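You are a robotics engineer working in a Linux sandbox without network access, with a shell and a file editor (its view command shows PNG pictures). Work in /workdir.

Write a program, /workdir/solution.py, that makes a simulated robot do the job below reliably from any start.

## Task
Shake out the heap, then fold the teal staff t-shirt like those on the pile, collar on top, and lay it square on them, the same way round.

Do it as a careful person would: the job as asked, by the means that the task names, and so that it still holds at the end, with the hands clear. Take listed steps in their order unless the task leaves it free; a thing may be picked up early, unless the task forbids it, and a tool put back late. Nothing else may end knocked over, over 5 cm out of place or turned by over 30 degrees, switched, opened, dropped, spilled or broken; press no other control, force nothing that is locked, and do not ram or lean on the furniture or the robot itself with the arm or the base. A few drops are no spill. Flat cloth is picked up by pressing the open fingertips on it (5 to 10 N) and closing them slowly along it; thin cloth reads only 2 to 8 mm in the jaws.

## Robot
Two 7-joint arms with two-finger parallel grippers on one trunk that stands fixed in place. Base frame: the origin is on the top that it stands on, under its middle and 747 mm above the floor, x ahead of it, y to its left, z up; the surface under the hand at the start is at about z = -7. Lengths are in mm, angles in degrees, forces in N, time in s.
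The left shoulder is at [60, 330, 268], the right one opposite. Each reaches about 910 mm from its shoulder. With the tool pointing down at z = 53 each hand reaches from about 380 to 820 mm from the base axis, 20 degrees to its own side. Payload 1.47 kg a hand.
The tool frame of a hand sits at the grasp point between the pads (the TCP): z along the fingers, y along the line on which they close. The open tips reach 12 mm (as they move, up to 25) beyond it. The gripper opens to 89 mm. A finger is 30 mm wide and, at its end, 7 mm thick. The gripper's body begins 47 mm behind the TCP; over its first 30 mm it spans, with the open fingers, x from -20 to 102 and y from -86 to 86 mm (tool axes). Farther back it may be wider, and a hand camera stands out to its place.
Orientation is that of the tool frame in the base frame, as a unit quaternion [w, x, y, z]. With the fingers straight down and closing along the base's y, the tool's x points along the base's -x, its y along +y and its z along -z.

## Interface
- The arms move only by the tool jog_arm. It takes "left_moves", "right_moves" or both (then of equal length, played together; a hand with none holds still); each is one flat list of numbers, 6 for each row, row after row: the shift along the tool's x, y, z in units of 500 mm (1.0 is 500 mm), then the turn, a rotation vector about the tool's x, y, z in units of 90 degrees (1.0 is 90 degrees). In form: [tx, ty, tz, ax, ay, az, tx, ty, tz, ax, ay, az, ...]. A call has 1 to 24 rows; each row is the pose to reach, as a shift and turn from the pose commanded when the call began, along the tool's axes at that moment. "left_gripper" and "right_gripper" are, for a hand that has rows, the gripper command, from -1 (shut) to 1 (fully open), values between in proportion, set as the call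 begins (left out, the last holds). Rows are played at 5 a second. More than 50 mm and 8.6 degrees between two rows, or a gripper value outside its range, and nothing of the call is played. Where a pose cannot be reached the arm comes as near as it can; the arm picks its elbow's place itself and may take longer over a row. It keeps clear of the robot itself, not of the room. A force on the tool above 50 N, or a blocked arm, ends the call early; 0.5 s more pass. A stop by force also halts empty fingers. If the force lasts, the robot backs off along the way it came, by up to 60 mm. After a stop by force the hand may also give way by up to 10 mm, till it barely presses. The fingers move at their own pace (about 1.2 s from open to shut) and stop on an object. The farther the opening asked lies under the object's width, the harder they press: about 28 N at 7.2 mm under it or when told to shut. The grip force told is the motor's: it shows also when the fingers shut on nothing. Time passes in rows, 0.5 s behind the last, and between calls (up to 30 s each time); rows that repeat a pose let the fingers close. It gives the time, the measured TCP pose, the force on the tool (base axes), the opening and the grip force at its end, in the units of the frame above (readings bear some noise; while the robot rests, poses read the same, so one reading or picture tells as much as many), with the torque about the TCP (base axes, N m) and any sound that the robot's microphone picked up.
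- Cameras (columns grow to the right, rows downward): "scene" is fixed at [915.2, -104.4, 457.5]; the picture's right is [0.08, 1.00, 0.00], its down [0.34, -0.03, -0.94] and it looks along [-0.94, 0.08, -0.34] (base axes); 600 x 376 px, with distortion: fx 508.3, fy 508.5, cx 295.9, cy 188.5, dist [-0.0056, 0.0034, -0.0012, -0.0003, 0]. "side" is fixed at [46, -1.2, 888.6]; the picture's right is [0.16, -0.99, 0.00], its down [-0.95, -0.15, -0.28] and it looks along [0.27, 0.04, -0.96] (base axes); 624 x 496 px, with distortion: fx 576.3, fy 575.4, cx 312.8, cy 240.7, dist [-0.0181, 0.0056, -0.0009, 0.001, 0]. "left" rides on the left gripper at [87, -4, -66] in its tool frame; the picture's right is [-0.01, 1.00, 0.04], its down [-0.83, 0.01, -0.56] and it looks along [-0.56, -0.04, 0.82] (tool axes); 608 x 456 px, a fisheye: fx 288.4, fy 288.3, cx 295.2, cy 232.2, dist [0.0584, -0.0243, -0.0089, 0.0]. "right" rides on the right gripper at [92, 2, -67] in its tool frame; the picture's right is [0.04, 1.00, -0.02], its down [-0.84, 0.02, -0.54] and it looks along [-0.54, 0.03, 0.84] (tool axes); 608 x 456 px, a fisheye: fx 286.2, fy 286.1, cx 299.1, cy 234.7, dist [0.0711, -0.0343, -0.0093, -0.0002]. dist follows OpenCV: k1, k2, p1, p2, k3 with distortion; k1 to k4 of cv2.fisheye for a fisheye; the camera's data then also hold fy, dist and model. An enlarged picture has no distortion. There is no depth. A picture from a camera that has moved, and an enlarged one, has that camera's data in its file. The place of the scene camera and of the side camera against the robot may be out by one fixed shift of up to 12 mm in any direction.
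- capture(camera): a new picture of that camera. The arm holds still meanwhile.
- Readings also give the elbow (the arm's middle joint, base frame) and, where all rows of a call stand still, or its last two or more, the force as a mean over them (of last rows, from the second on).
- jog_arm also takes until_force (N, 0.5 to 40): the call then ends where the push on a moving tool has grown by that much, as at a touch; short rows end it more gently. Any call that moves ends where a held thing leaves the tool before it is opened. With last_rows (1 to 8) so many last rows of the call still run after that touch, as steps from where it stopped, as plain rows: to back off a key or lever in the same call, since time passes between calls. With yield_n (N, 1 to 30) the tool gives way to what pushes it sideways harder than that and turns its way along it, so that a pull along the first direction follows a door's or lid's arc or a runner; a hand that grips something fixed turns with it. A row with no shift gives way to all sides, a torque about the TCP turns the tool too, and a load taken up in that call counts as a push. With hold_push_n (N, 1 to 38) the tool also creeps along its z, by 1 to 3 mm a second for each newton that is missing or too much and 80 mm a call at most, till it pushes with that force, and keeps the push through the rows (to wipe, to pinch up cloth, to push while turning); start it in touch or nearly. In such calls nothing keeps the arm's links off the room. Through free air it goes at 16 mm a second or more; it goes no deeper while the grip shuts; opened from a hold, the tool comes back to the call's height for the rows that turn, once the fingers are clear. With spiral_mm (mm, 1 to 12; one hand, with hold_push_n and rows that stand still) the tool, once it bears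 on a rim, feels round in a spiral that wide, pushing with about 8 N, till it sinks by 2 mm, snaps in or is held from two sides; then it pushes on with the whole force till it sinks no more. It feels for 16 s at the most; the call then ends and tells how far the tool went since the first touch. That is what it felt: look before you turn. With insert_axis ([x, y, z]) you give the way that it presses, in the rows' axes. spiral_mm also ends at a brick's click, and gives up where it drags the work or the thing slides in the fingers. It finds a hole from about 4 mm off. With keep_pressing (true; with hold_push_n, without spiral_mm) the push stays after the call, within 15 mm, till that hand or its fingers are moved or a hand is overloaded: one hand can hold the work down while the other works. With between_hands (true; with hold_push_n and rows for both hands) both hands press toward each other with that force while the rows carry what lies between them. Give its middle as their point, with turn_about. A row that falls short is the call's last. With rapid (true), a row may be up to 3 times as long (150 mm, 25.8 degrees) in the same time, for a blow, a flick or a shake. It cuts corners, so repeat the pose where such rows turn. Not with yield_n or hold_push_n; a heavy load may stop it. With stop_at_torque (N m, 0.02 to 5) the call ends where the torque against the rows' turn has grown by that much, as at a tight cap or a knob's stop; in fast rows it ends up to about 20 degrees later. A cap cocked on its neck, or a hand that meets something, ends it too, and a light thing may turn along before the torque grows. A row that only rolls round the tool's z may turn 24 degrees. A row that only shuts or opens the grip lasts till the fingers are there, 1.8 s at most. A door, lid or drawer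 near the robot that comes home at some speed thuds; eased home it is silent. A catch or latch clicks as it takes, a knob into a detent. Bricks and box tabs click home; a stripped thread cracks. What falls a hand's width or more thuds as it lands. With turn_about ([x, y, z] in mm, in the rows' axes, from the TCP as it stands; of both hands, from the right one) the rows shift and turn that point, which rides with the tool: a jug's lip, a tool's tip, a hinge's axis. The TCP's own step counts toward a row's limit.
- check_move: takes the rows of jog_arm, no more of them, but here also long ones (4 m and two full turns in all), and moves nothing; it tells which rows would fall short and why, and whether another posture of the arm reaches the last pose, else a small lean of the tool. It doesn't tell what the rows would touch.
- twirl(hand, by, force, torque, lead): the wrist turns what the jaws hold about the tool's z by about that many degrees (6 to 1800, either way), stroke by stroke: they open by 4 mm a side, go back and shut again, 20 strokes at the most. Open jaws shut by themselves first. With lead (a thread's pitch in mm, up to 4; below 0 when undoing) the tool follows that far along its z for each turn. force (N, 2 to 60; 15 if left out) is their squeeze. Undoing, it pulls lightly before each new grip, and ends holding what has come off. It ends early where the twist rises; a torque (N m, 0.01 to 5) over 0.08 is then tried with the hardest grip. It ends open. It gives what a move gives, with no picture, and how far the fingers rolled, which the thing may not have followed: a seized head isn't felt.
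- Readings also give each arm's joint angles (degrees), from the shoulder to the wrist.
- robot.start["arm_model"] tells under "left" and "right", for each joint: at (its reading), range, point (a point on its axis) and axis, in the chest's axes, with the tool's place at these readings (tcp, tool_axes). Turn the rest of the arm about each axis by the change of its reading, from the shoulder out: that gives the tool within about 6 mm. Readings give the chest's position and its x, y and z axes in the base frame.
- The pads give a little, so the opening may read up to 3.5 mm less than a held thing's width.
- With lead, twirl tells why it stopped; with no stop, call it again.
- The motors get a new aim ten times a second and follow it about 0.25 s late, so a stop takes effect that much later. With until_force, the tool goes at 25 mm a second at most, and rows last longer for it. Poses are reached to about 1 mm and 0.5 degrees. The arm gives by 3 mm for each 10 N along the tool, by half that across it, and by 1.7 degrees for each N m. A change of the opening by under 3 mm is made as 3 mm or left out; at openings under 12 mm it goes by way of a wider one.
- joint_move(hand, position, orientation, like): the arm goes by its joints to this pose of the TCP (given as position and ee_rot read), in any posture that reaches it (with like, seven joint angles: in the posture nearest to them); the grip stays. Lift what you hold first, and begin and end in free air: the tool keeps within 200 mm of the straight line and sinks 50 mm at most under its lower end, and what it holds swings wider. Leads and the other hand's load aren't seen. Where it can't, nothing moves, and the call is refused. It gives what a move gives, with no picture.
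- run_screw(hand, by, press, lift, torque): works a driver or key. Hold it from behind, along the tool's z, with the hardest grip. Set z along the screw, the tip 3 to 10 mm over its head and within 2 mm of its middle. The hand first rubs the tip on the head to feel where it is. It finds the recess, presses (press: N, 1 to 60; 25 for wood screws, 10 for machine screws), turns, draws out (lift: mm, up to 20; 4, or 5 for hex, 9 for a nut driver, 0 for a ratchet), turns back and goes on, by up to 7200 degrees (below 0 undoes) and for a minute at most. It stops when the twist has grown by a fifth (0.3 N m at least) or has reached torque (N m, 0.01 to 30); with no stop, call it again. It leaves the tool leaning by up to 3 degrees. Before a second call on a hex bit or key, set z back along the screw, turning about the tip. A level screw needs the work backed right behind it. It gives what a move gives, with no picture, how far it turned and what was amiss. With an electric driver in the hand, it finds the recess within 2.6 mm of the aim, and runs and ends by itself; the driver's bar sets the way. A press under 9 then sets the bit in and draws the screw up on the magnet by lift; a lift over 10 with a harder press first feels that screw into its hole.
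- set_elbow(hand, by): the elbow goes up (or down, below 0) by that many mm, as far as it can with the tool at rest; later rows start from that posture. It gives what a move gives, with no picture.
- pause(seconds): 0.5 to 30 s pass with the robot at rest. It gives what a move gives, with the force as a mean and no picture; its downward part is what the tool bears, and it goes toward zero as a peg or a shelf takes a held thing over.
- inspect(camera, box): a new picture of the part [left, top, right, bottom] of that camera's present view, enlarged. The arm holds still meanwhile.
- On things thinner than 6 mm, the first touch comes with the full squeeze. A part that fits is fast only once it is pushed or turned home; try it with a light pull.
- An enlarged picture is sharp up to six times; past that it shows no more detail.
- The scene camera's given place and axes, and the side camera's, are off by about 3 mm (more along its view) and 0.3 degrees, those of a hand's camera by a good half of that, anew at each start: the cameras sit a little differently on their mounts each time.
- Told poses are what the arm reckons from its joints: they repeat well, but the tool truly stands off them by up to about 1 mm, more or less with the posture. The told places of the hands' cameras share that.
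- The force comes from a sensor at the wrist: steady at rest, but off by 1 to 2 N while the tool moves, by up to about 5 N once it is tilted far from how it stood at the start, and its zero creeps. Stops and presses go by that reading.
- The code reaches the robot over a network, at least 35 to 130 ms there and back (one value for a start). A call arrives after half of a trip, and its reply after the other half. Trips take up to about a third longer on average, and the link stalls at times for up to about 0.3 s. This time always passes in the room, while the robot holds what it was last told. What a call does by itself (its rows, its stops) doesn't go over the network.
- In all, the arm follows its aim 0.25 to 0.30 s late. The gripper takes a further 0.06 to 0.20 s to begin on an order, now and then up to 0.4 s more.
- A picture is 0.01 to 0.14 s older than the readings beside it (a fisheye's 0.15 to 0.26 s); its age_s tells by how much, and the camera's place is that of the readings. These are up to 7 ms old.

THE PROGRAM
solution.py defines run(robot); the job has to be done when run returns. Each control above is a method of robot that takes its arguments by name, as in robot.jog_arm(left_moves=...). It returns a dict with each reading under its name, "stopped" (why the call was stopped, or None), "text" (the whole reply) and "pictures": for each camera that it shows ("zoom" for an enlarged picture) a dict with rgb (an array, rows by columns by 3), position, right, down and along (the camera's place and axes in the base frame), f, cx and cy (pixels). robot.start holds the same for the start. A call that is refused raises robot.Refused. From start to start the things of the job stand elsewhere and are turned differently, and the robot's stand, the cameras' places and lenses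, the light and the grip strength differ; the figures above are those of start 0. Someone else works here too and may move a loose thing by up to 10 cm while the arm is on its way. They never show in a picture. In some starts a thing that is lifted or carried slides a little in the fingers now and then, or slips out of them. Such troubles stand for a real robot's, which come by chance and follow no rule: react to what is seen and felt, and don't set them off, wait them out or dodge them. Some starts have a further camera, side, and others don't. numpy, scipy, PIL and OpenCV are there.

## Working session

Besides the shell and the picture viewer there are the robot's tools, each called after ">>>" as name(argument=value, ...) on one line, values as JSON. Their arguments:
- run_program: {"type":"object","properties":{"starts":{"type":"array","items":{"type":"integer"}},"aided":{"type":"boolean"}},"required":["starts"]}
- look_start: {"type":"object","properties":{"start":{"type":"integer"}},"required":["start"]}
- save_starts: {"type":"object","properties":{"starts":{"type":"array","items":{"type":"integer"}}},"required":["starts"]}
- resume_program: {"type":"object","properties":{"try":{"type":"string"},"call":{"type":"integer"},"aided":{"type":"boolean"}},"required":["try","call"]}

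Start 0 reads:
time: 0.0
left_position: [452.7, 95.9, 273.3]
left_ee_rot: [0.0, 0.0, 1.0, 0.0]
left_wrist_force: [-0.3, -0.2, 0.0]
left_ft_torque: [0.03, -0.04, 0.0]
left_opening: 88.8
left_finger_force: 0.1
left_joint angles: [30.4, -3.9, 0.4, 113.8, 0.0, 70.1, -149.3]
left_elbow: [87.9, 313.1, 564.1]
right_position: [402.8, -227.4, 293.9]
right_ee_rot: [0.0, 0.0, 1.0, 0.001]
right_wrist_force: [0.2, 0.0, -0.1]
right_ft_torque: [0.01, 0.04, -0.01]
right_opening: 88.8
right_finger_force: 0.1
right_joint angles: [64.3, -31.4, -37.9, 128.3, -19.0, 78.0, -145.3]
right_elbow: [38.1, -449.8, 539.8]
chest position: [0.1, 0.1, 268.0]
chest axes: [[1.0, -0.0005, 0.0], [0.0005, 1.0, 0.0], [0.0, 0.0, 1.0]]
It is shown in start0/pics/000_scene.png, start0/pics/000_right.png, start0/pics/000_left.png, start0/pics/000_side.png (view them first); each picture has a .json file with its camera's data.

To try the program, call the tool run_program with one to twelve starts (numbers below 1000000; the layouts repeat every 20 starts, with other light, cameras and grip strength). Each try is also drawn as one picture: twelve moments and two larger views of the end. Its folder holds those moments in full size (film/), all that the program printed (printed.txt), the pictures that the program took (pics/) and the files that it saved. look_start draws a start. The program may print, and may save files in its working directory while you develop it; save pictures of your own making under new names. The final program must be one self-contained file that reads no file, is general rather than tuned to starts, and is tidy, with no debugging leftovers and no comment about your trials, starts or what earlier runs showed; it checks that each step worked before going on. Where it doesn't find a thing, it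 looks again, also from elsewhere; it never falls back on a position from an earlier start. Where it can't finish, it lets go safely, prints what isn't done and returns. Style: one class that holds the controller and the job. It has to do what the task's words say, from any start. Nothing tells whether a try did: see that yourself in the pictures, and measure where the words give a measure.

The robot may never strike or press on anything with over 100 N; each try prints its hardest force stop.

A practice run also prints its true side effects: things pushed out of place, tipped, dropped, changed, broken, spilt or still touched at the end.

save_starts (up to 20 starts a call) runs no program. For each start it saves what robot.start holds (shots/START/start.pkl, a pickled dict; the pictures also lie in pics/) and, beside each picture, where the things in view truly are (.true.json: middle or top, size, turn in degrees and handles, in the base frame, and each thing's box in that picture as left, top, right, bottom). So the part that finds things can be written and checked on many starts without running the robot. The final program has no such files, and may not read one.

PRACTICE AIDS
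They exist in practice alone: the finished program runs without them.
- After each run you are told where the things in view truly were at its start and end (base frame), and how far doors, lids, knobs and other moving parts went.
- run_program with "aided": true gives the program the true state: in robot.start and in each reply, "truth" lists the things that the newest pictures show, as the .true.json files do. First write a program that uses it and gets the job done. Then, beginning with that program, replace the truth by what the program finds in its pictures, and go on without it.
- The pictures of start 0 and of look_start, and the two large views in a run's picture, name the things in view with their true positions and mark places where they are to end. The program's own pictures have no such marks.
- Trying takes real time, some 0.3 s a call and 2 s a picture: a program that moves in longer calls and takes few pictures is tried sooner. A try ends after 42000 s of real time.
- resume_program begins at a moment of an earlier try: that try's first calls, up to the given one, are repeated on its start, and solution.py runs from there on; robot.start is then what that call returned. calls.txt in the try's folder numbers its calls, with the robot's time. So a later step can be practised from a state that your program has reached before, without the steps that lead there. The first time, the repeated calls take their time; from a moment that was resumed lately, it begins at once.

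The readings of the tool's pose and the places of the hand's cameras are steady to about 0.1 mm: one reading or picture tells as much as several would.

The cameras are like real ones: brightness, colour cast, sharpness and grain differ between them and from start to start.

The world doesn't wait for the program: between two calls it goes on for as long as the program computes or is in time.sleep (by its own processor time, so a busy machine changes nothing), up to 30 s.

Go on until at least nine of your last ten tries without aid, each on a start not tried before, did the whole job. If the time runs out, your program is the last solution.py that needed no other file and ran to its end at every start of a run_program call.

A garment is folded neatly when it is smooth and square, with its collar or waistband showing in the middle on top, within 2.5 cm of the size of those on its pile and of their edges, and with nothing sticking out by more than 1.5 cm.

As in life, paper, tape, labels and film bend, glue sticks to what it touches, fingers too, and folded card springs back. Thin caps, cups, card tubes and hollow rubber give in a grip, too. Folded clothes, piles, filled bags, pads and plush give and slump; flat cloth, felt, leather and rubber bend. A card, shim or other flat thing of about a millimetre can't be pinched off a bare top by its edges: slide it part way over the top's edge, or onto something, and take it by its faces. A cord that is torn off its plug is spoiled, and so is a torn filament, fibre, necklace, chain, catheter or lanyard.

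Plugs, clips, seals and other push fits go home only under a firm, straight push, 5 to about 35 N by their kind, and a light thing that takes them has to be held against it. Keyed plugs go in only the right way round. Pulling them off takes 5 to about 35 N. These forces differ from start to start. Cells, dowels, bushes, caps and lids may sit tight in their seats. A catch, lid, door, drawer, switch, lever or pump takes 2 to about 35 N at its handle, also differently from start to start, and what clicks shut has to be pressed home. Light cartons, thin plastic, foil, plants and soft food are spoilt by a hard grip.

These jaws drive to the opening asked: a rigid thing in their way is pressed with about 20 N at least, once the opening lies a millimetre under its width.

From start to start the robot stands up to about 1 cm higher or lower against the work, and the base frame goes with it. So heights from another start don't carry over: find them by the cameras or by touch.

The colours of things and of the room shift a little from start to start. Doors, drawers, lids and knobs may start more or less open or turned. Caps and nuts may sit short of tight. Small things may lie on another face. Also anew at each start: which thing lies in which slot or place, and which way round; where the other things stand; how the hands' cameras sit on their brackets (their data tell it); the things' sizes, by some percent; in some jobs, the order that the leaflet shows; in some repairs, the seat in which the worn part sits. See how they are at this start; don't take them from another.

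```bash
cd /workdir; ls -laR . | head -50; cat start0/pics/*.json; nproc; free -g; python3 -c "import cv2, scipy, numpy; print(cv2.__version__, scipy.__version__, numpy.__version__)"; python3 --version; pip list 2>/dev/null
```

```text
.:
total 16
drwxr-xr-x  4 agent agent 4096 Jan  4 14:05 .
drwxr-xr-x 22 root  root  4096 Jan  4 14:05 ..
drwxr-xr-x  2 agent agent 4096 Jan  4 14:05 pics
drwxr-xr-x  3 agent agent 4096 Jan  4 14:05 start0

./pics:
total 8
drwxr-xr-x 2 agent agent 4096 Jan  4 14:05 .
drwxr-xr-x 4 agent agent 4096 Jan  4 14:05 ..

./start0:
total 12
drwxr-xr-x 3 agent agent 4096 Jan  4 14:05 .
drwxr-xr-x 4 agent agent 4096 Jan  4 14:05 ..
drwxr-xr-x 2 agent agent 4096 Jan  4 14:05 pics

./start0/pics:
total 1320
drwxr-xr-x 2 agent agent   4096 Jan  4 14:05 .
drwxr-xr-x 3 agent agent   4096 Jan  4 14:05 ..
-rw-r--r-- 1 agent agent    269 Jan  1  1970 000_left.json
-rw-r--r-- 1 agent agent 320667 Jan  1  1970 000_left.png
-rw-r--r-- 1 agent agent    273 Jan  1  1970 000_right.json
-rw-r--r-- 1 agent agent 345082 Jan  1  1970 000_right.png
-rw-r--r-- 1 agent agent    273 Jan  1  1970 000_scene.json
-rw-r--r-- 1 agent agent 275767 Jan  1  1970 000_scene.png
-rw-r--r-- 1 agent agent    268 Jan  1  1970 000_side.json
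-rw-r--r-- 1 agent agent 373943 Jan  1  1970 000_side.png
{"position": [366.3, 91.5, 339.0], "right": [0.0099, 0.9992, -0.0397], "down": [0.8253, 0.0143, 0.5645], "along": [0.5646, -0.0384, -0.8244], "f": 288.4, "cx": 295.2, "cy": 232.2, "fy": 288.3, "dist": [0.0584, -0.0243, -0.0089, 0.0], "model": "fisheye", "age_s": 0.178}{"position": [312.2, -225.6, 361.5], "right": [-0.0365, 0.9992, 0.0185], "down": [0.8428, 0.0208, 0.5379], "along": [0.537, 0.0353, -0.8428], "f": 286.2, "cx": 299.1, "cy": 234.7, "fy": 286.1, "dist": [0.0711, -0.0343, -0.0093, -0.0002], "model": "fisheye", "age_s": 0.175}{"position": [915.2, -104.4, 457.5], "right": [0.083, 0.9965, 0.0], "down": [0.3411, -0.0284, -0.9396], "along": [-0.9364, 0.078, -0.3423], "f": 508.3, "cx": 295.9, "cy": 188.5, "fy": 508.5, "dist": [-0.0056, 0.0034, -0.0012, -0.0003, 0], "model": "radial", "age_s": 0.048}{"position": [46.0, -1.2, 888.6], "right": [0.1581, -0.9874, 0.0], "down": [-0.949, -0.1519, -0.2764], "along": [0.2729, 0.0437, -0.961], "f": 576.3, "cx": 312.8, "cy": 240.7, "fy": 575.4, "dist": [-0.0181, 0.0056, -0.0009, 0.001, 0], "model": "radial", "age_s": 0.05}2
               total        used        free      shared  buff/cache   available
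Mem:               3           0           3           0           0           3
Swap:              0           0           0
4.12.0 1.16.1 2.3.5
Python 3.13.15
```

View /workdir/start0/pics/000_scene.png

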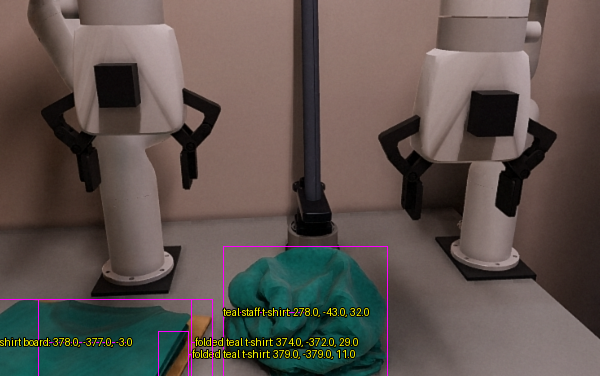

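View /workdir/start0/pics/000_side.png

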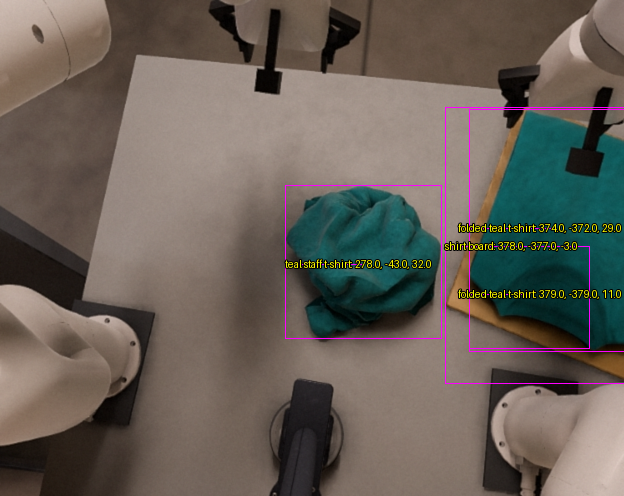

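View /workdir/start0/pics/000_left.png

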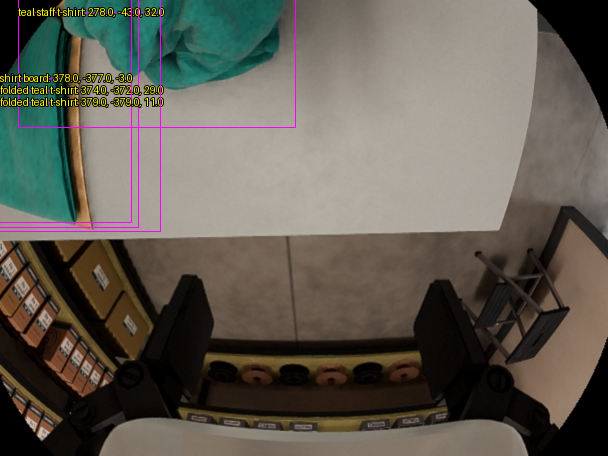

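View /workdir/start0/pics/000_right.png

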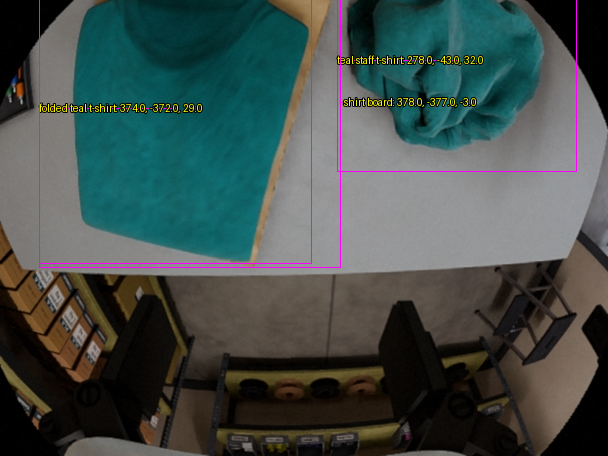

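>>> save_starts(starts=[0,1,2,3,4,5,6,7,8,9,10,11,12,13,14,15,16,17,18,19])

```text
shots/0: start.pkl, pics/000_scene.true.json, pics/000_right.true.json, pics/000_left.true.json, pics/000_side.true.json
shots/1: start.pkl, pics/000_scene.true.json, pics/000_right.true.json, pics/000_left.true.json, pics/000_side.true.json
shots/2: start.pkl, pics/000_scene.true.json, pics/000_right.true.json, pics/000_left.true.json, pics/000_side.true.json
shots/3: start.pkl, pics/000_scene.true.json, pics/000_right.true.json, pics/000_left.true.json, pics/000_side.true.json
shots/4: start.pkl, pics/000_scene.true.json, pics/000_right.true.json, pics/000_left.true.json, pics/000_side.true.json
shots/5: start.pkl, pics/000_scene.true.json, pics/000_right.true.json, pics/000_left.true.json, pics/000_side.true.json
shots/6: start.pkl, pics/000_scene.true.json, pics/000_right.true.json, pics/000_left.true.json, pics/000_side.true.json
shots/7: start.pkl, pics/000_scene.true.json, pics/000_right.true.json, pics/000_left.true.json, pics/000_side.true.json
shots/8: start.pkl, pics/000_scene.true.json, pics/000_right.true.json, pics/000_left.true.json, pics/000_side.true.json
shots/9: start.pkl, pics/000_scene.true.json, pics/000_right.true.json, pics/000_left.true.json, pics/000_side.true.json
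shots/10: start.pkl, pics/000_scene.true.json, pics/000_right.true.json, pics/000_left.true.json, pics/000_side.true.json
shots/11: start.pkl, pics/000_scene.true.json, pics/000_right.true.json, pics/000_left.true.json, pics/000_side.true.json
shots/12: start.pkl, pics/000_scene.true.json, pics/000_right.true.json, pics/000_left.true.json, pics/000_side.true.json
shots/13: start.pkl, pics/000_scene.true.json, pics/000_right.true.json, pics/000_left.true.json, pics/000_side.true.json
shots/14: start.pkl, pics/000_scene.true.json, pics/000_right.true.json, pics/000_left.true.json, pics/000_side.true.json
shots/15: start.pkl, pics/000_scene.true.json, pics/000_right.true.json, pics/000_left.true.json, pics/000_side.true.json
shots/16: start.pkl, pics/000_scene.true.json, pics/000_right.true.json, pics/000_left.true.json, pics/000_side.true.json
shots/17: start.pkl, pics/000_scene.true.json, pics/000_right.true.json, pics/000_left.true.json, pics/000_side.true.json
shots/18: start.pkl, pics/000_scene.true.json, pics/000_right.true.json, pics/000_left.true.json, pics/000_side.true.json
shots/19: start.pkl, pics/000_scene.true.json, pics/000_right.true.json, pics/000_left.true.json, pics/000_side.true.json
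```

>>> look_start(start=1)

```text
time: 0.0
left_position: [389.0, 391.3, 284.5]
left_ee_rot: [0.0, 0.0, 1.0, 0.0]
left_wrist_force: [-0.2, -0.1, 0.0]
left_ft_torque: [0.01, -0.02, 0.0]
left_opening: 88.8
left_finger_force: 0.1
left_joint angles: [-46.2, -32.7, 28.4, 133.6, 15.3, 76.4, 154.5]
left_elbow: [-5.1, 225.9, 540.1]
right_position: [461.6, -31.2, 369.0]
right_ee_rot: [0.0, 0.0, 1.0, -0.001]
right_wrist_force: [0.0, -0.1, 0.0]
right_ft_torque: [0.01, 0.0, 0.0]
right_opening: 88.8
right_finger_force: 0.1
right_joint angles: [26.5, 5.3, 10.9, 87.6, -1.0, 87.3, -142.6]
right_elbow: [126.0, -286.0, 554.9]
chest position: [-0.0, -0.1, 267.9]
chest axes: [[1.0, 0.0002, 0.0], [-0.0002, 1.0, 0.0], [0.0, 0.0, 1.0]]
pictures: runs/002_start1/pics/000_scene.png, runs/002_start1/pics/000_right.png, runs/002_start1/pics/000_left.png, runs/002_start1/pics/000_side.png
```

```bash
cd /workdir; cat shots/0/pics/000_side.true.json; echo; cat shots/0/pics/000_right.true.json; python3 -c "
import pickle
s=pickle.load(open('shots/0/start.pkl','rb'))
for k,v in s.items():
    if k!='pictures': print(k,':',v)
for k,v in s['pictures'].items():
    print(k,{a:b for a,b in v.items() if a!='rgb'})
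"
python3 -c "
import json,glob
for i in range(20):
    d={}
    for f in glob.glob(f'shots/{i}/pics/*.true.json'):
        j=json.load(open(f))
        for t in (j if isinstance(j,list) else j.get('things',[])):
            t={k:v for k,v in t.items() if k!='box'}
            d[json.dumps(t)]=1
    print(i)
    for k in sorted(d): print('   ',k)
"
```

```text
{"time_s": 0.0, "things": [{"name": "teal staff t-shirt", "centre": [278.0, -43.0, 32.0], "corners": [[360.0, 60.0, 12.0], [144.0, 6.0, 1.0], [231.0, -161.0, 4.0], [393.0, -73.0, 2.0]], "top_z": 113.0, "own_corners": [[282.0, 49.0, -5.0], [319.0, -49.0, -5.0], [163.0, 23.0, 7.0], [355.0, 30.0, -6.0]], "lies_open": 0.13, "neck": [271.0, -162.0, -2.0], "box": [285, 185, 441, 338]}, {"name": "folded teal t-shirt", "centre": [374.0, -372.0, 29.0], "corners": [[247.0, -223.0, 32.0], [213.0, -481.0, 37.0], [526.0, -523.0, 30.0], [582.0, -280.0, 28.0]], "top_z": 40.0, "box": [469, 109, 640, 351]}, {"name": "folded teal t-shirt", "centre": [379.0, -379.0, 11.0], "corners": [[259.0, -225.0, 14.0], [214.0, -480.0, 19.0], [523.0, -536.0, 11.0], [589.0, -298.0, 10.0]], "top_z": 20.0, "box": [469, 246, 589, 348]}, {"name": "shirt board", "centre": [378.0, -377.0, -3.0], "size": [300.0, 390.0, 8.0], "yaw": 76.0, "tilt": 0, "foot_top_z": [-7.0, 1.0], "box": [445, 107, 640, 383]}]}
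{"time_s": 0.0, "things": [{"name": "teal staff t-shirt", "centre": [278.0, -43.0, 32.0], "corners": [[360.0, 60.0, 12.0], [144.0, 6.0, 1.0], [231.0, -161.0, 4.0], [393.0, -73.0, 2.0]], "top_z": 113.0, "own_corners": [[282.0, 49.0, -5.0], [319.0, -49.0, -5.0], [163.0, 23.0, 7.0], [355.0, 30.0, -6.0]], "lies_open": 0.13, "neck": [271.0, -162.0, -2.0], "box": [337, -55, 576, 171]}, {"name": "folded teal t-shirt", "centre": [374.0, -372.0, 29.0], "corners": [[247.0, -223.0, 32.0], [213.0, -481.0, 37.0], [526.0, -523.0, 30.0], [582.0, -280.0, 28.0]], "top_z": 40.0, "box": [39, -43, 311, 263]}, {"name": "folded teal t-shirt", "centre": [379.0, -379.0, 11.0], "corners": [[259.0, -225.0, 14.0], [214.0, -480.0, 19.0], [523.0, -536.0, 11.0], [589.0, -298.0, 10.0]], "top_z": 20.0}, {"name": "shirt board", "centre": [378.0, -377.0, -3.0], "size": [300.0, 390.0, 8.0], "yaw": 76.0, "tilt": 0, "foot_top_z": [-7.0, 1.0], "box": [39, -63, 340, 267]}]}stopped : None
text : time: 0.0
left_position: [452.7, 95.9, 273.3]
left_ee_rot: [0.0, 0.0, 1.0, 0.0]
left_wrist_force: [-0.3, -0.2, 0.0]
left_ft_torque: [0.03, -0.04, 0.0]
left_opening: 88.8
left_finger_force: 0.1
left_joint angles: [30.4, -3.9, 0.4, 113.8, 0.0, 70.1, -149.3]
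left_elbow: [87.9, 313.1, 564.1]
right_position: [402.8, -227.4, 293.9]
right_ee_rot: [0.0, 0.0, 1.0, 0.001]
right_wrist_force: [0.2, 0.0, -0.1]
right_ft_torque: [0.01, 0.04, -0.01]
right_opening: 88.8
right_finger_force: 0.1
right_joint angles: [64.3, -31.4, -37.9, 128.3, -19.0, 78.0, -145.3]
right_elbow: [38.1, -449.8, 539.8]
chest position: [0.1, 0.1, 268.0]
chest axes: [[1.0, -0.0005, 0.0], [0.0005, 1.0, 0.0], [0.0, 0.0, 1.0]]
time : 0.0
left_position : [452.7, 95.9, 273.3]
left_ee_rot : [0.0, 0.0, 1.0, 0.0]
left_wrist_force : [-0.3, -0.2, 0.0]
left_ft_torque : [0.03, -0.04, 0.0]
left_opening : 88.8
left_finger_force : 0.1
left_joint angles : [30.4, -3.9, 0.4, 113.8, 0.0, 70.1, -149.3]
left_elbow : [87.9, 313.1, 564.1]
right_position : [402.8, -227.4, 293.9]
right_ee_rot : [0.0, 0.0, 1.0, 0.001]
right_wrist_force : [0.2, 0.0, -0.1]
right_ft_torque : [0.01, 0.04, -0.01]
right_opening : 88.8
right_finger_force : 0.1
right_joint angles : [64.3, -31.4, -37.9, 128.3, -19.0, 78.0, -145.3]
right_elbow : [38.1, -449.8, 539.8]
chest position : [0.1, 0.1, 268.0]
chest axes : [[1.0, -0.0005, 0.0], [0.0005, 1.0, 0.0], [0.0, 0.0, 1.0]]
arm_model : {'left': {'at': [30.39, -3.86, 0.37, 113.79, 0.02, 70.06, -149.27], 'range': [[-175.0, 175.0], [-116.0, 118.0], [-175.0, 175.0], [-3.0, 181.0], [-175.0, 175.0], [-95.0, 178.0], [-175.0, 175.0]], 'point': [[60.0, 330.0, 0.0], [60.0, 330.0, 0.0], [43.0, 340.0, 292.4], [88.0, 313.2, 295.9], [387.4, 135.0, 252.0], [387.4, 135.0, 252.0], [452.7, 96.2, 155.0]], 'axis': [[0.0, 0.0, -1.0], [0.5059, 0.8626, 0.0], [0.058, -0.034, -0.9977], [0.5114, 0.8593, 0.0004], [-0.8079, 0.4807, 0.3409], [0.5113, 0.8594, 0.0001], [-0.0002, 0.0, 1.0]], 'slides': [False, False, False, False, False, False, False], 'tcp': [452.8, 96.2, 5.2], 'tool_axes': [[-1.0,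 0.0004, -0.0002], [0.0004, 1.0, 0.0], [0.0002, 0.0, -1.0]]}, 'right': {'at': [64.26, -31.43, -37.89, 128.32, -19.04, 78.02, -145.31], 'range': [[-175.0, 175.0], [-116.0, 118.0], [-175.0, 175.0], [-3.0, 181.0], [-175.0, 175.0], [-95.0, 178.0], [-175.0, 175.0]], 'point': [[60.0, -330.0, 0.0], [60.0, -330.0, 0.0], [-6.3, -467.6, 250.0], [38.0, -449.8, 271.6], [340.2, -270.9, 272.7], [340.2, -270.9, 272.7], [402.7, -227.4, 175.8]], 'axis': [[0.0, 0.0, 1.0], [-0.9008, 0.4342, 0.0], [-0.2264, -0.4697, 0.8533], [-0.4833, 0.8148, 0.3203], [0.8039, 0.5579, -0.2062], [-0.57, 0.8217, 0.0012], [0.0005, 0.0018, -1.0]], 'slides': [False, False, False, False, False, False, False], 'tcp': [402.8, -227.2, 26.0], 'tool_axes': [[-1.0, -0.0011, -0.0005], [-0.0011, 1.0, 0.0018], [0.0005, 0.0018, -1.0]]}}
scene {'position': array([ 915.2, -104.4,  457.5]), 'right': array([0.083 , 0.9965, 0.    ]), 'down': array([ 0.3411, -0.0284, -0.9396]), 'along': array([-0.9364,  0.078 , -0.3423]), 'f': 508.3, 'cx': 295.9, 'cy': 188.5, 'fy': 508.5, 'dist': array([-0.0056,  0.0034, -0.0012, -0.0003,  0.    ]), 'model': 'radial', 'age_s': 0.048}
right {'position': array([ 312.2, -225.6,  361.5]), 'right': array([-0.0365,  0.9992,  0.0185]), 'down': array([0.8428, 0.0208, 0.5379]), 'along': array([ 0.537 ,  0.0353, -0.8428]), 'f': 286.2, 'cx': 299.1, 'cy': 234.7, 'fy': 286.1, 'dist': array([ 0.0711, -0.0343, -0.0093, -0.0002]), 'model': 'fisheye', 'age_s': 0.175}
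left {'position': array([366.3,  91.5, 339. ]), 'right': array([ 0.0099,  0.9992, -0.0397]), 'down': array([0.8253, 0.0143, 0.5645]), 'along': array([ 0.5646, -0.0384, -0.8244]), 'f': 288.4, 'cx': 295.2, 'cy': 232.2, 'fy': 288.3, 'dist': array([ 0.0584, -0.0243, -0.0089,  0.    ]), 'model': 'fisheye', 'age_s': 0.178}
side {'position': array([ 46. ,  -1.2, 888.6]), 'right': array([ 0.1581, -0.9874,  0.    ]), 'down': array([-0.949 , -0.1519, -0.2764]), 'along': array([ 0.2729,  0.0437, -0.961 ]), 'f': 576.3, 'cx': 312.8, 'cy': 240.7, 'fy': 575.4, 'dist': array([-0.0181,  0.0056, -0.0009,  0.001 ,  0.    ]), 'model': 'radial', 'age_s': 0.05}
0
    {"name": "folded teal t-shirt", "centre": [374.0, -372.0, 29.0], "corners": [[247.0, -223.0, 32.0], [213.0, -481.0, 37.0], [526.0, -523.0, 30.0], [582.0, -280.0, 28.0]], "top_z": 40.0}
    {"name": "folded teal t-shirt", "centre": [379.0, -379.0, 11.0], "corners": [[259.0, -225.0, 14.0], [214.0, -480.0, 19.0], [523.0, -536.0, 11.0], [589.0, -298.0, 10.0]], "top_z": 20.0}
    {"name": "shirt board", "centre": [378.0, -377.0, -3.0], "size": [300.0, 390.0, 8.0], "yaw": 76.0, "tilt": 0, "foot_top_z": [-7.0, 1.0]}
    {"name": "teal staff t-shirt", "centre": [278.0, -43.0, 32.0], "corners": [[360.0, 60.0, 12.0], [144.0, 6.0, 1.0], [231.0, -161.0, 4.0], [393.0, -73.0, 2.0]], "top_z": 113.0, "own_corners": [[282.0, 49.0, -5.0], [319.0, -49.0, -5.0], [163.0, 23.0, 7.0], [355.0, 30.0, -6.0]], "lies_open": 0.13, "neck": [271.0, -162.0, -2.0]}
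1
    {"name": "folded teal t-shirt", "centre": [345.0, -284.0, 29.0], "corners": [[527.0, -147.0, 28.0], [187.0, -169.0, 32.0], [213.0, -428.0, 37.0], [504.0, -421.0, 37.0]], "top_z": 40.0}
    {"name": "teal staff t-shirt", "centre": [302.0, 123.0, 33.0], "corners": [[384.0, 202.0, 23.0], [161.0, 190.0, 1.0], [221.0, 11.0, 3.0], [395.0, 42.0, 32.0]], "top_z": 123.0, "own_corners": [[229.0, 224.0, -2.0], [227.0, 165.0, 18.0], [182.0, 204.0, 6.0], [370.0, 174.0, -6.0]], "lies_open": 0.14, "neck": [260.0, 6.0, -2.0]}
2
    {"name": "folded teal t-shirt", "centre": [368.0, -188.0, 36.0], "corners": [[524.0, -23.0, 34.0], [193.0, -100.0, 38.0], [262.0, -352.0, 43.0], [547.0, -297.0, 43.0]], "top_z": 46.0}
    {"name": "folded teal t-shirt", "centre": [375.0, -193.0, 17.0], "corners": [[537.0, -36.0, 17.0], [205.0, -98.0, 20.0], [262.0, -350.0, 25.0], [548.0, -309.0, 25.0]], "top_z": 27.0}
    {"name": "shirt board", "centre": [373.0, -191.0, 4.0], "size": [300.0, 390.0, 8.0], "yaw": 99.0, "tilt": 0, "foot_top_z": [0.0, 8.0]}
    {"name": "teal staff t-shirt", "centre": [282.0, 173.0, 43.0], "corners": [[347.0, 268.0, 2.0], [133.0, 230.0, 7.0], [217.0, 60.0, 10.0], [361.0, 115.0, 61.0]], "top_z": 144.0, "own_corners": [[268.0, 266.0, 3.0], [301.0, 164.0, 1.0], [152.0, 246.0, 11.0], [337.0, 246.0, 1.0]], "lies_open": 0.12, "neck": [257.0, 62.0, 4.0]}
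3
    {"name": "folded teal t-shirt", "centre": [333.0, -317.0, 29.0], "corners": [[517.0, -184.0, 27.0], [177.0, -199.0, 31.0], [198.0, -458.0, 37.0], [514.0, -433.0, 29.0]], "top_z": 39.0}
    {"name": "folded teal t-shirt", "centre": [339.0, -323.0, 10.0], "corners": [[527.0, -199.0, 10.0], [190.0, -198.0, 14.0], [199.0, -457.0, 18.0], [513.0, -446.0, 11.0]], "top_z": 20.0}
    {"name": "shirt board", "centre": [337.0, -321.0, -3.0], "size": [300.0, 390.0, 8.0], "yaw": 88.0, "tilt": 0, "foot_top_z": [-7.0, 1.0]}
    {"name": "teal staff t-shirt", "centre": [299.0, 49.0, 32.0], "corners": [[422.0, 95.0, 37.0], [177.0, 155.0, -4.0], [193.0, -61.0, -5.0], [384.0, -39.0, 2.0]], "top_z": 115.0, "own_corners": [[298.0, 99.0, -6.0], [312.0, -7.0, -6.0], [167.0, 128.0, -6.0], [362.0, 66.0, -6.0]], "lies_open": 0.14, "neck": [191.0, 17.0, -6.0]}
4
    {"name": "folded teal t-shirt", "centre": [337.0, -216.0, 27.0], "corners": [[520.0, -81.0, 26.0], [180.0, -99.0, 30.0], [203.0, -358.0, 35.0], [518.0, -330.0, 28.0]], "top_z": 38.0}
    {"name": "folded teal t-shirt", "centre": [343.0, -222.0, 8.0], "corners": [[530.0, -96.0, 8.0], [193.0, -98.0, 12.0], [204.0, -357.0, 17.0], [518.0, -344.0, 9.0]], "top_z": 18.0}
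    {"name": "shirt board", "centre": [341.0, -220.0, -5.0], "size": [300.0, 390.0, 8.0], "yaw": 88.0, "tilt": 0, "foot_top_z": [-9.0, -1.0]}
    {"name": "teal staff t-shirt", "centre": [300.0, 123.0, 35.0], "corners": [[375.0, 209.0, -6.0], [158.0, 195.0, -2.0], [224.0, 17.0, 1.0], [372.0, 56.0, 53.0]], "top_z": 136.0, "own_corners": [[297.0, 217.0, -5.0], [318.0, 111.0, -7.0], [179.0, 209.0, 3.0], [363.0, 189.0, -8.0]], "lies_open": 0.12, "neck": [263.0, 15.0, -4.0]}
5
    {"name": "folded teal t-shirt", "centre": [356.0, -216.0, 35.0], "corners": [[236.0, -64.0, 42.0], [212.0, -347.0, 42.0], [502.0, -367.0, 42.0], [550.0, -96.0, 33.0]], "top_z": 45.0}
    {"name": "folded teal t-shirt", "centre": [362.0, -222.0, 16.0], "corners": [[222.0, -87.0, 19.0], [212.0, -345.0, 24.0], [527.0, -358.0, 16.0], [559.0, -112.0, 16.0]], "top_z": 25.0}
    {"name": "shirt board", "centre": [361.0, -220.0, 2.0], "size": [300.0, 390.0, 8.0], "yaw": 84.0, "tilt": 0, "foot_top_z": [-2.0, 6.0]}
    {"name": "teal staff t-shirt", "centre": [263.0, 171.0, 36.0], "corners": [[258.0, 303.0, 5.0], [140.0, 217.0, 6.0], [230.0, 43.0, 4.0], [387.0, 141.0, 2.0]], "top_z": 121.0, "own_corners": [[272.0, 268.0, 0.0], [310.0, 161.0, 0.0], [158.0, 235.0, 12.0], [352.0, 233.0, -1.0]], "lies_open": 0.14, "neck": [261.0, 44.0, 3.0]}
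6
    {"name": "folded teal t-shirt", "centre": [362.0, -224.0, 30.0], "corners": [[547.0, -92.0, 28.0], [207.0, -105.0, 32.0], [226.0, -364.0, 38.0], [542.0, -341.0, 30.0]], "top_z": 40.0}
    {"name": "folded teal t-shirt", "centre": [368.0, -230.0, 11.0], "corners": [[558.0, -108.0, 11.0], [220.0, -104.0, 15.0], [227.0, -363.0, 19.0], [516.0, -377.0, 19.0]], "top_z": 21.0}
    {"name": "shirt board", "centre": [367.0, -228.0, -2.0], "size": [300.0, 390.0, 8.0], "yaw": 88.0, "tilt": 0, "foot_top_z": [-6.0, 2.0]}
    {"name": "teal staff t-shirt", "centre": [288.0, 114.0, 37.0], "corners": [[365.0, 199.0, -3.0], [148.0, 190.0, 1.0], [209.0, 11.0, 4.0], [358.0, 46.0, 55.0]], "top_z": 138.0, "own_corners": [[286.0, 208.0, -3.0], [305.0, 102.0, -5.0], [168.0, 203.0, 5.0], [352.0, 178.0, -5.0]], "lies_open": 0.12, "neck": [249.0, 7.0, -2.0]}
7
    {"name": "folded teal t-shirt", "centre": [362.0, -194.0, 34.0], "corners": [[548.0, -64.0, 33.0], [233.0, -50.0, 41.0], [225.0, -333.0, 42.0], [516.0, -337.0, 42.0]], "top_z": 45.0}
    {"name": "folded teal t-shirt", "centre": [368.0, -200.0, 15.0], "corners": [[247.0, -51.0, 23.0], [226.0, -332.0, 24.0], [514.0, -349.0, 23.0], [558.0, -80.0, 15.0]], "top_z": 25.0}
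    {"name": "shirt board", "centre": [366.0, -198.0, 2.0], "size": [300.0, 390.0, 8.0], "yaw": 87.0, "tilt": 0, "foot_top_z": [-2.0, 6.0]}
    {"name": "teal staff t-shirt", "centre": [248.0, 117.0, 42.0], "corners": [[325.0, 222.0, 8.0], [176.0, 183.0, 60.0], [173.0, 30.0, 1.0], [390.0, 44.0, 5.0]], "top_z": 143.0, "own_corners": [[252.0, 23.0, 2.0], [230.0, 128.0, 0.0], [369.0, 31.0, 10.0], [186.0, 51.0, -1.0]], "lies_open": 0.12, "neck": [285.0, 224.0, 3.0]}
8
    {"name": "folded teal t-shirt", "centre": [351.0, -177.0, 34.0], "corners": [[520.0, -25.0, 33.0], [183.0, -76.0, 37.0], [232.0, -332.0, 42.0], [543.0, -273.0, 35.0]], "top_z": 45.0}
    {"name": "folded teal t-shirt", "centre": [358.0, -182.0, 15.0], "corners": [[532.0, -39.0, 15.0], [196.0, -74.0, 19.0], [233.0, -330.0, 23.0], [544.0, -286.0, 16.0]], "top_z": 25.0}
    {"name": "shirt board", "centre": [356.0, -180.0, 2.0], "size": [300.0, 390.0, 8.0], "yaw": 94.0, "tilt": 0, "foot_top_z": [-2.0, 6.0]}
    {"name": "teal staff t-shirt", "centre": [195.0, 172.0, 42.0], "corners": [[259.0, 286.0, 8.0], [115.0, 230.0, 59.0], [131.0, 78.0, 1.0], [344.0, 117.0, 5.0]], "top_z": 142.0, "own_corners": [[209.0, 80.0, 1.0], [176.0, 182.0, -1.0], [325.0, 101.0, 10.0], [140.0, 100.0, -1.0]], "lies_open": 0.12, "neck": [219.0, 284.0, 2.0]}
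9
    {"name": "folded teal t-shirt", "centre": [389.0, -449.0, 34.0], "corners": [[554.0, -294.0, 33.0], [219.0, -352.0, 37.0], [273.0, -607.0, 42.0], [583.0, -541.0, 35.0]], "top_z": 45.0}
    {"name": "folded teal t-shirt", "centre": [396.0, -454.0, 15.0], "corners": [[567.0, -308.0, 15.0], [232.0, -350.0, 19.0], [273.0, -605.0, 23.0], [584.0, -555.0, 16.0]], "top_z": 25.0}
    {"name": "shirt board", "centre": [394.0, -453.0, 2.0], "size": [300.0, 390.0, 8.0], "yaw": 95.0, "tilt": 0, "foot_top_z": [-2.0, 6.0]}
    {"name": "teal staff t-shirt", "centre": [240.0, -63.0, 42.0], "corners": [[308.0, 48.0, 8.0], [163.0, -2.0, 60.0], [172.0, -155.0, 1.0], [387.0, -124.0, 5.0]], "top_z": 142.0, "own_corners": [[251.0, -156.0, 2.0], [222.0, -53.0, 0.0], [368.0, -139.0, 10.0], [183.0, -133.0, -1.0]], "lies_open": 0.12, "neck": [268.0, 48.0, 3.0]}
10
    {"name": "folded teal t-shirt", "centre": [345.0, -224.0, 27.0], "corners": [[212.0, -81.0, 30.0], [188.0, -340.0, 35.0], [503.0, -370.0, 27.0], [549.0, -124.0, 25.0]], "top_z": 37.0}
    {"name": "folded teal t-shirt", "centre": [350.0, -231.0, 8.0], "corners": [[224.0, -83.0, 12.0], [189.0, -339.0, 16.0], [500.0, -383.0, 9.0], [557.0, -141.0, 8.0]], "top_z": 18.0}
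    {"name": "shirt board", "centre": [349.0, -229.0, -5.0], "size": [300.0, 390.0, 8.0], "yaw": 78.0, "tilt": 0, "foot_top_z": [-9.0, -1.0]}
    {"name": "teal staff t-shirt", "centre": [298.0, 110.0, 30.0], "corners": [[401.0, 186.0, 52.0], [154.0, 175.0, -2.0], [218.0, -1.0, 1.0], [398.0, 48.0, 56.0]], "top_z": 113.0, "own_corners": [[295.0, 205.0, -6.0], [237.0, 178.0, -8.0], [174.0, 190.0, 2.0], [360.0, 168.0, -8.0]], "lies_open": 0.14, "neck": [258.0, -4.0, -5.0]}
11
    {"name": "folded teal t-shirt", "centre": [373.0, -242.0, 33.0], "corners": [[559.0, -112.0, 32.0], [219.0, -121.0, 36.0], [236.0, -381.0, 41.0], [526.0, -385.0, 41.0]], "top_z": 44.0}
    {"name": "folded teal t-shirt", "centre": [379.0, -248.0, 14.0], "corners": [[232.0, -121.0, 18.0], [236.0, -380.0, 23.0], [525.0, -397.0, 22.0], [569.0, -128.0, 14.0]], "top_z": 24.0}
    {"name": "shirt board", "centre": [377.0, -246.0, 1.0], "size": [300.0, 390.0, 8.0], "yaw": 87.0, "tilt": 0, "foot_top_z": [-3.0, 5.0]}
    {"name": "teal staff t-shirt", "centre": [293.0, 133.0, 41.0], "corners": [[367.0, 220.0, 0.0], [151.0, 203.0, 4.0], [218.0, 26.0, 7.0], [367.0, 67.0, 59.0]], "top_z": 142.0, "own_corners": [[289.0, 226.0, 1.0], [311.0, 121.0, -1.0], [171.0, 217.0, 9.0], [355.0, 199.0, -2.0]], "lies_open": 0.12, "neck": [258.0, 25.0, 2.0]}
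12
    {"name": "folded teal t-shirt", "centre": [372.0, -193.0, 34.0], "corners": [[534.0, -34.0, 33.0], [200.0, -100.0, 37.0], [260.0, -353.0, 42.0], [568.0, -281.0, 35.0]], "top_z": 45.0}
    {"name": "folded teal t-shirt", "centre": [379.0, -198.0, 15.0], "corners": [[546.0, -48.0, 15.0], [212.0, -97.0, 19.0], [260.0, -352.0, 24.0], [569.0, -294.0, 16.0]], "top_z": 25.0}
    {"name": "shirt board", "centre": [377.0, -197.0, 2.0], "size": [300.0, 390.0, 8.0], "yaw": 97.0, "tilt": 0, "foot_top_z": [-2.0, 6.0]}
    {"name": "teal staff t-shirt", "centre": [224.0, 148.0, 42.0], "corners": [[289.0, 261.0, 8.0], [145.0, 207.0, 60.0], [159.0, 54.0, 1.0], [373.0, 91.0, 5.0]], "top_z": 143.0, "own_corners": [[238.0, 55.0, 2.0], [205.0, 158.0, 0.0], [354.0, 76.0, 10.0], [169.0, 76.0, -1.0]], "lies_open": 0.12, "neck": [249.0, 259.0, 3.0]}
13
    {"name": "folded teal t-shirt", "centre": [337.0, -201.0, 28.0], "corners": [[524.0, -72.0, 26.0], [184.0, -79.0, 30.0], [199.0, -339.0, 35.0], [490.0, -345.0, 35.0]], "top_z": 38.0}
    {"name": "folded teal t-shirt", "centre": [343.0, -207.0, 9.0], "corners": [[223.0, -58.0, 17.0], [200.0, -338.0, 17.0], [488.0, -357.0, 17.0], [534.0, -88.0, 9.0]], "top_z": 18.0}
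    {"name": "shirt board", "centre": [342.0, -205.0, -4.0], "size": [300.0, 390.0, 8.0], "yaw": 87.0, "tilt": 0, "foot_top_z": [-8.0, 0.0]}
    {"name": "teal staff t-shirt", "centre": [264.0, 192.0, 34.0], "corners": [[229.0, 311.0, 57.0], [108.0, 159.0, -5.0], [271.0, 61.0, 15.0], [366.0, 252.0, 38.0]], "top_z": 152.0, "own_corners": [[263.0, 269.0, -7.0], [284.0, 156.0, -6.0], [119.0, 181.0, -6.0], [331.0, 239.0, -8.0]], "lies_open": 0.14, "neck": [230.0, 61.0, -4.0]}
14
    {"name": "folded teal t-shirt", "centre": [361.0, -254.0, 27.0], "corners": [[560.0, -143.0, 26.0], [220.0, -118.0, 30.0], [211.0, -378.0, 35.0], [527.0, -390.0, 28.0]], "top_z": 38.0}
    {"name": "teal staff t-shirt", "centre": [290.0, 120.0, 31.0], "corners": [[383.0, 202.0, 26.0], [150.0, 179.0, 14.0], [224.0, 15.0, 1.0], [391.0, 59.0, 50.0]], "top_z": 120.0, "own_corners": [[310.0, 212.0, -7.0], [247.0, 137.0, 10.0], [190.0, 206.0, 2.0], [373.0, 178.0, -8.0]], "lies_open": 0.12, "neck": [263.0, 10.0, -5.0]}
15
    {"name": "folded teal t-shirt", "centre": [382.0, -198.0, 35.0], "corners": [[224.0, -82.0, 38.0], [250.0, -341.0, 43.0], [540.0, -335.0, 43.0], [563.0, -61.0, 33.0]], "top_z": 45.0}
    {"name": "folded teal t-shirt", "centre": [388.0, -203.0, 16.0], "corners": [[236.0, -82.0, 20.0], [251.0, -340.0, 24.0], [539.0, -347.0, 24.0], [574.0, -76.0, 16.0]], "top_z": 26.0}
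    {"name": "shirt board", "centre": [387.0, -202.0, 3.0], "size": [300.0, 390.0, 8.0], "yaw": 89.0, "tilt": 0, "foot_top_z": [-1.0, 7.0]}
    {"name": "teal staff t-shirt", "centre": [236.0, 153.0, 43.0], "corners": [[301.0, 266.0, 9.0], [157.0, 213.0, 60.0], [171.0, 60.0, 2.0], [385.0, 96.0, 6.0]], "top_z": 143.0, "own_corners": [[249.0, 61.0, 2.0], [217.0, 163.0, 0.0], [366.0, 81.0, 10.0], [181.0, 82.0, 0.0]], "lies_open": 0.12, "neck": [261.0, 265.0, 3.0]}
16
    {"name": "folded teal t-shirt", "centre": [350.0, -220.0, 28.0], "corners": [[473.0, -28.0, 26.0], [162.0, -167.0, 31.0], [277.0, -401.0, 36.0], [561.0, -262.0, 29.0]], "top_z": 38.0}
    {"name": "folded teal t-shirt", "centre": [358.0, -223.0, 9.0], "corners": [[488.0, -39.0, 9.0], [174.0, -162.0, 13.0], [277.0, -399.0, 17.0], [565.0, -274.0, 10.0]], "top_z": 19.0}
    {"name": "shirt board", "centre": [356.0, -222.0, -4.0], "size": [300.0, 390.0, 8.0], "yaw": 110.0, "tilt": 0, "foot_top_z": [-8.0, 0.0]}
    {"name": "teal staff t-shirt", "centre": [283.0, 141.0, 32.0], "corners": [[333.0, 245.0, 15.0], [135.0, 201.0, -1.0], [210.0, 29.0, 2.0], [370.0, 73.0, 50.0]], "top_z": 139.0, "own_corners": [[266.0, 267.0, -4.0], [192.0, 215.0, -4.0], [154.0, 217.0, 3.0], [341.0, 210.0, -7.0]], "lies_open": 0.13, "neck": [251.0, 27.0, -4.0]}
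17
    {"name": "folded teal t-shirt", "centre": [354.0, -255.0, 31.0], "corners": [[234.0, -103.0, 39.0], [209.0, -385.0, 39.0], [499.0, -406.0, 39.0], [548.0, -136.0, 30.0]], "top_z": 42.0}
    {"name": "teal staff t-shirt", "centre": [290.0, 122.0, 39.0], "corners": [[366.0, 207.0, -2.0], [149.0, 196.0, 2.0], [212.0, 17.0, 5.0], [361.0, 54.0, 57.0]], "top_z": 140.0, "own_corners": [[287.0, 216.0, -1.0], [307.0, 110.0, -3.0], [170.0, 209.0, 7.0], [353.0, 187.0, -4.0]], "lies_open": 0.12, "neck": [252.0, 14.0, 0.0]}
18
    {"name": "folded teal t-shirt", "centre": [347.0, -244.0, 29.0], "corners": [[528.0, -107.0, 27.0], [189.0, -128.0, 31.0], [215.0, -387.0, 36.0], [505.0, -381.0, 36.0]], "top_z": 39.0}
    {"name": "folded teal t-shirt", "centre": [353.0, -250.0, 10.0], "corners": [[202.0, -128.0, 13.0], [215.0, -386.0, 18.0], [504.0, -393.0, 18.0], [539.0, -123.0, 10.0]], "top_z": 19.0}
    {"name": "shirt board", "centre": [351.0, -248.0, -3.0], "size": [300.0, 390.0, 8.0], "yaw": 89.0, "tilt": 0, "foot_top_z": [-7.0, 1.0]}
    {"name": "teal staff t-shirt", "centre": [235.0, 106.0, 36.0], "corners": [[306.0, 215.0, 3.0], [159.0, 169.0, 54.0], [164.0, 16.0, -5.0], [380.0, 41.0, 0.0]], "top_z": 137.0, "own_corners": [[243.0, 12.0, -4.0], [216.0, 116.0, -6.0], [360.0, 26.0, 4.0], [175.0, 37.0, -6.0]], "lies_open": 0.12, "neck": [266.0, 215.0, -3.0]}
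19
    {"name": "folded teal t-shirt", "centre": [351.0, -296.0, 30.0], "corners": [[529.0, -156.0, 29.0], [190.0, -184.0, 33.0], [221.0, -443.0, 38.0], [512.0, -431.0, 38.0]], "top_z": 41.0}
    {"name": "folded teal t-shirt", "centre": [357.0, -302.0, 11.0], "corners": [[540.0, -171.0, 11.0], [203.0, -183.0, 15.0], [222.0, -441.0, 19.0], [510.0, -443.0, 19.0]], "top_z": 21.0}
    {"name": "shirt board", "centre": [355.0, -300.0, -2.0], "size": [300.0, 390.0, 8.0], "yaw": 90.0, "tilt": 0, "foot_top_z": [-6.0, 2.0]}
    {"name": "teal staff t-shirt", "centre": [241.0, 3.0, 38.0], "corners": [[315.0, 110.0, 4.0], [167.0, 69.0, 56.0], [168.0, -85.0, -3.0], [384.0, -66.0, 1.0]], "top_z": 138.0, "own_corners": [[246.0, -90.0, -2.0], [223.0, 14.0, -4.0], [364.0, -80.0, 6.0], [180.0, -64.0, -5.0]], "lies_open": 0.12, "neck": [275.0, 112.0, -1.0]}
```

```bash
cd /workdir; mkdir -p v; python3 -c "
import cv2,numpy as np
for cam,sc in (('side',.62),('scene',.64)):
    ims=[cv2.resize(cv2.imread(f'shots/{i}/pics/000_{cam}.png'),(400,310 if cam=='side' else 250)) for i in range(20)]
    cv2.imwrite(f'v/all_{cam}.jpg',np.vstack([np.hstack(ims[r*5:r*5+5]) for r in range(4)]))
"
```

```text
(no output)
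```

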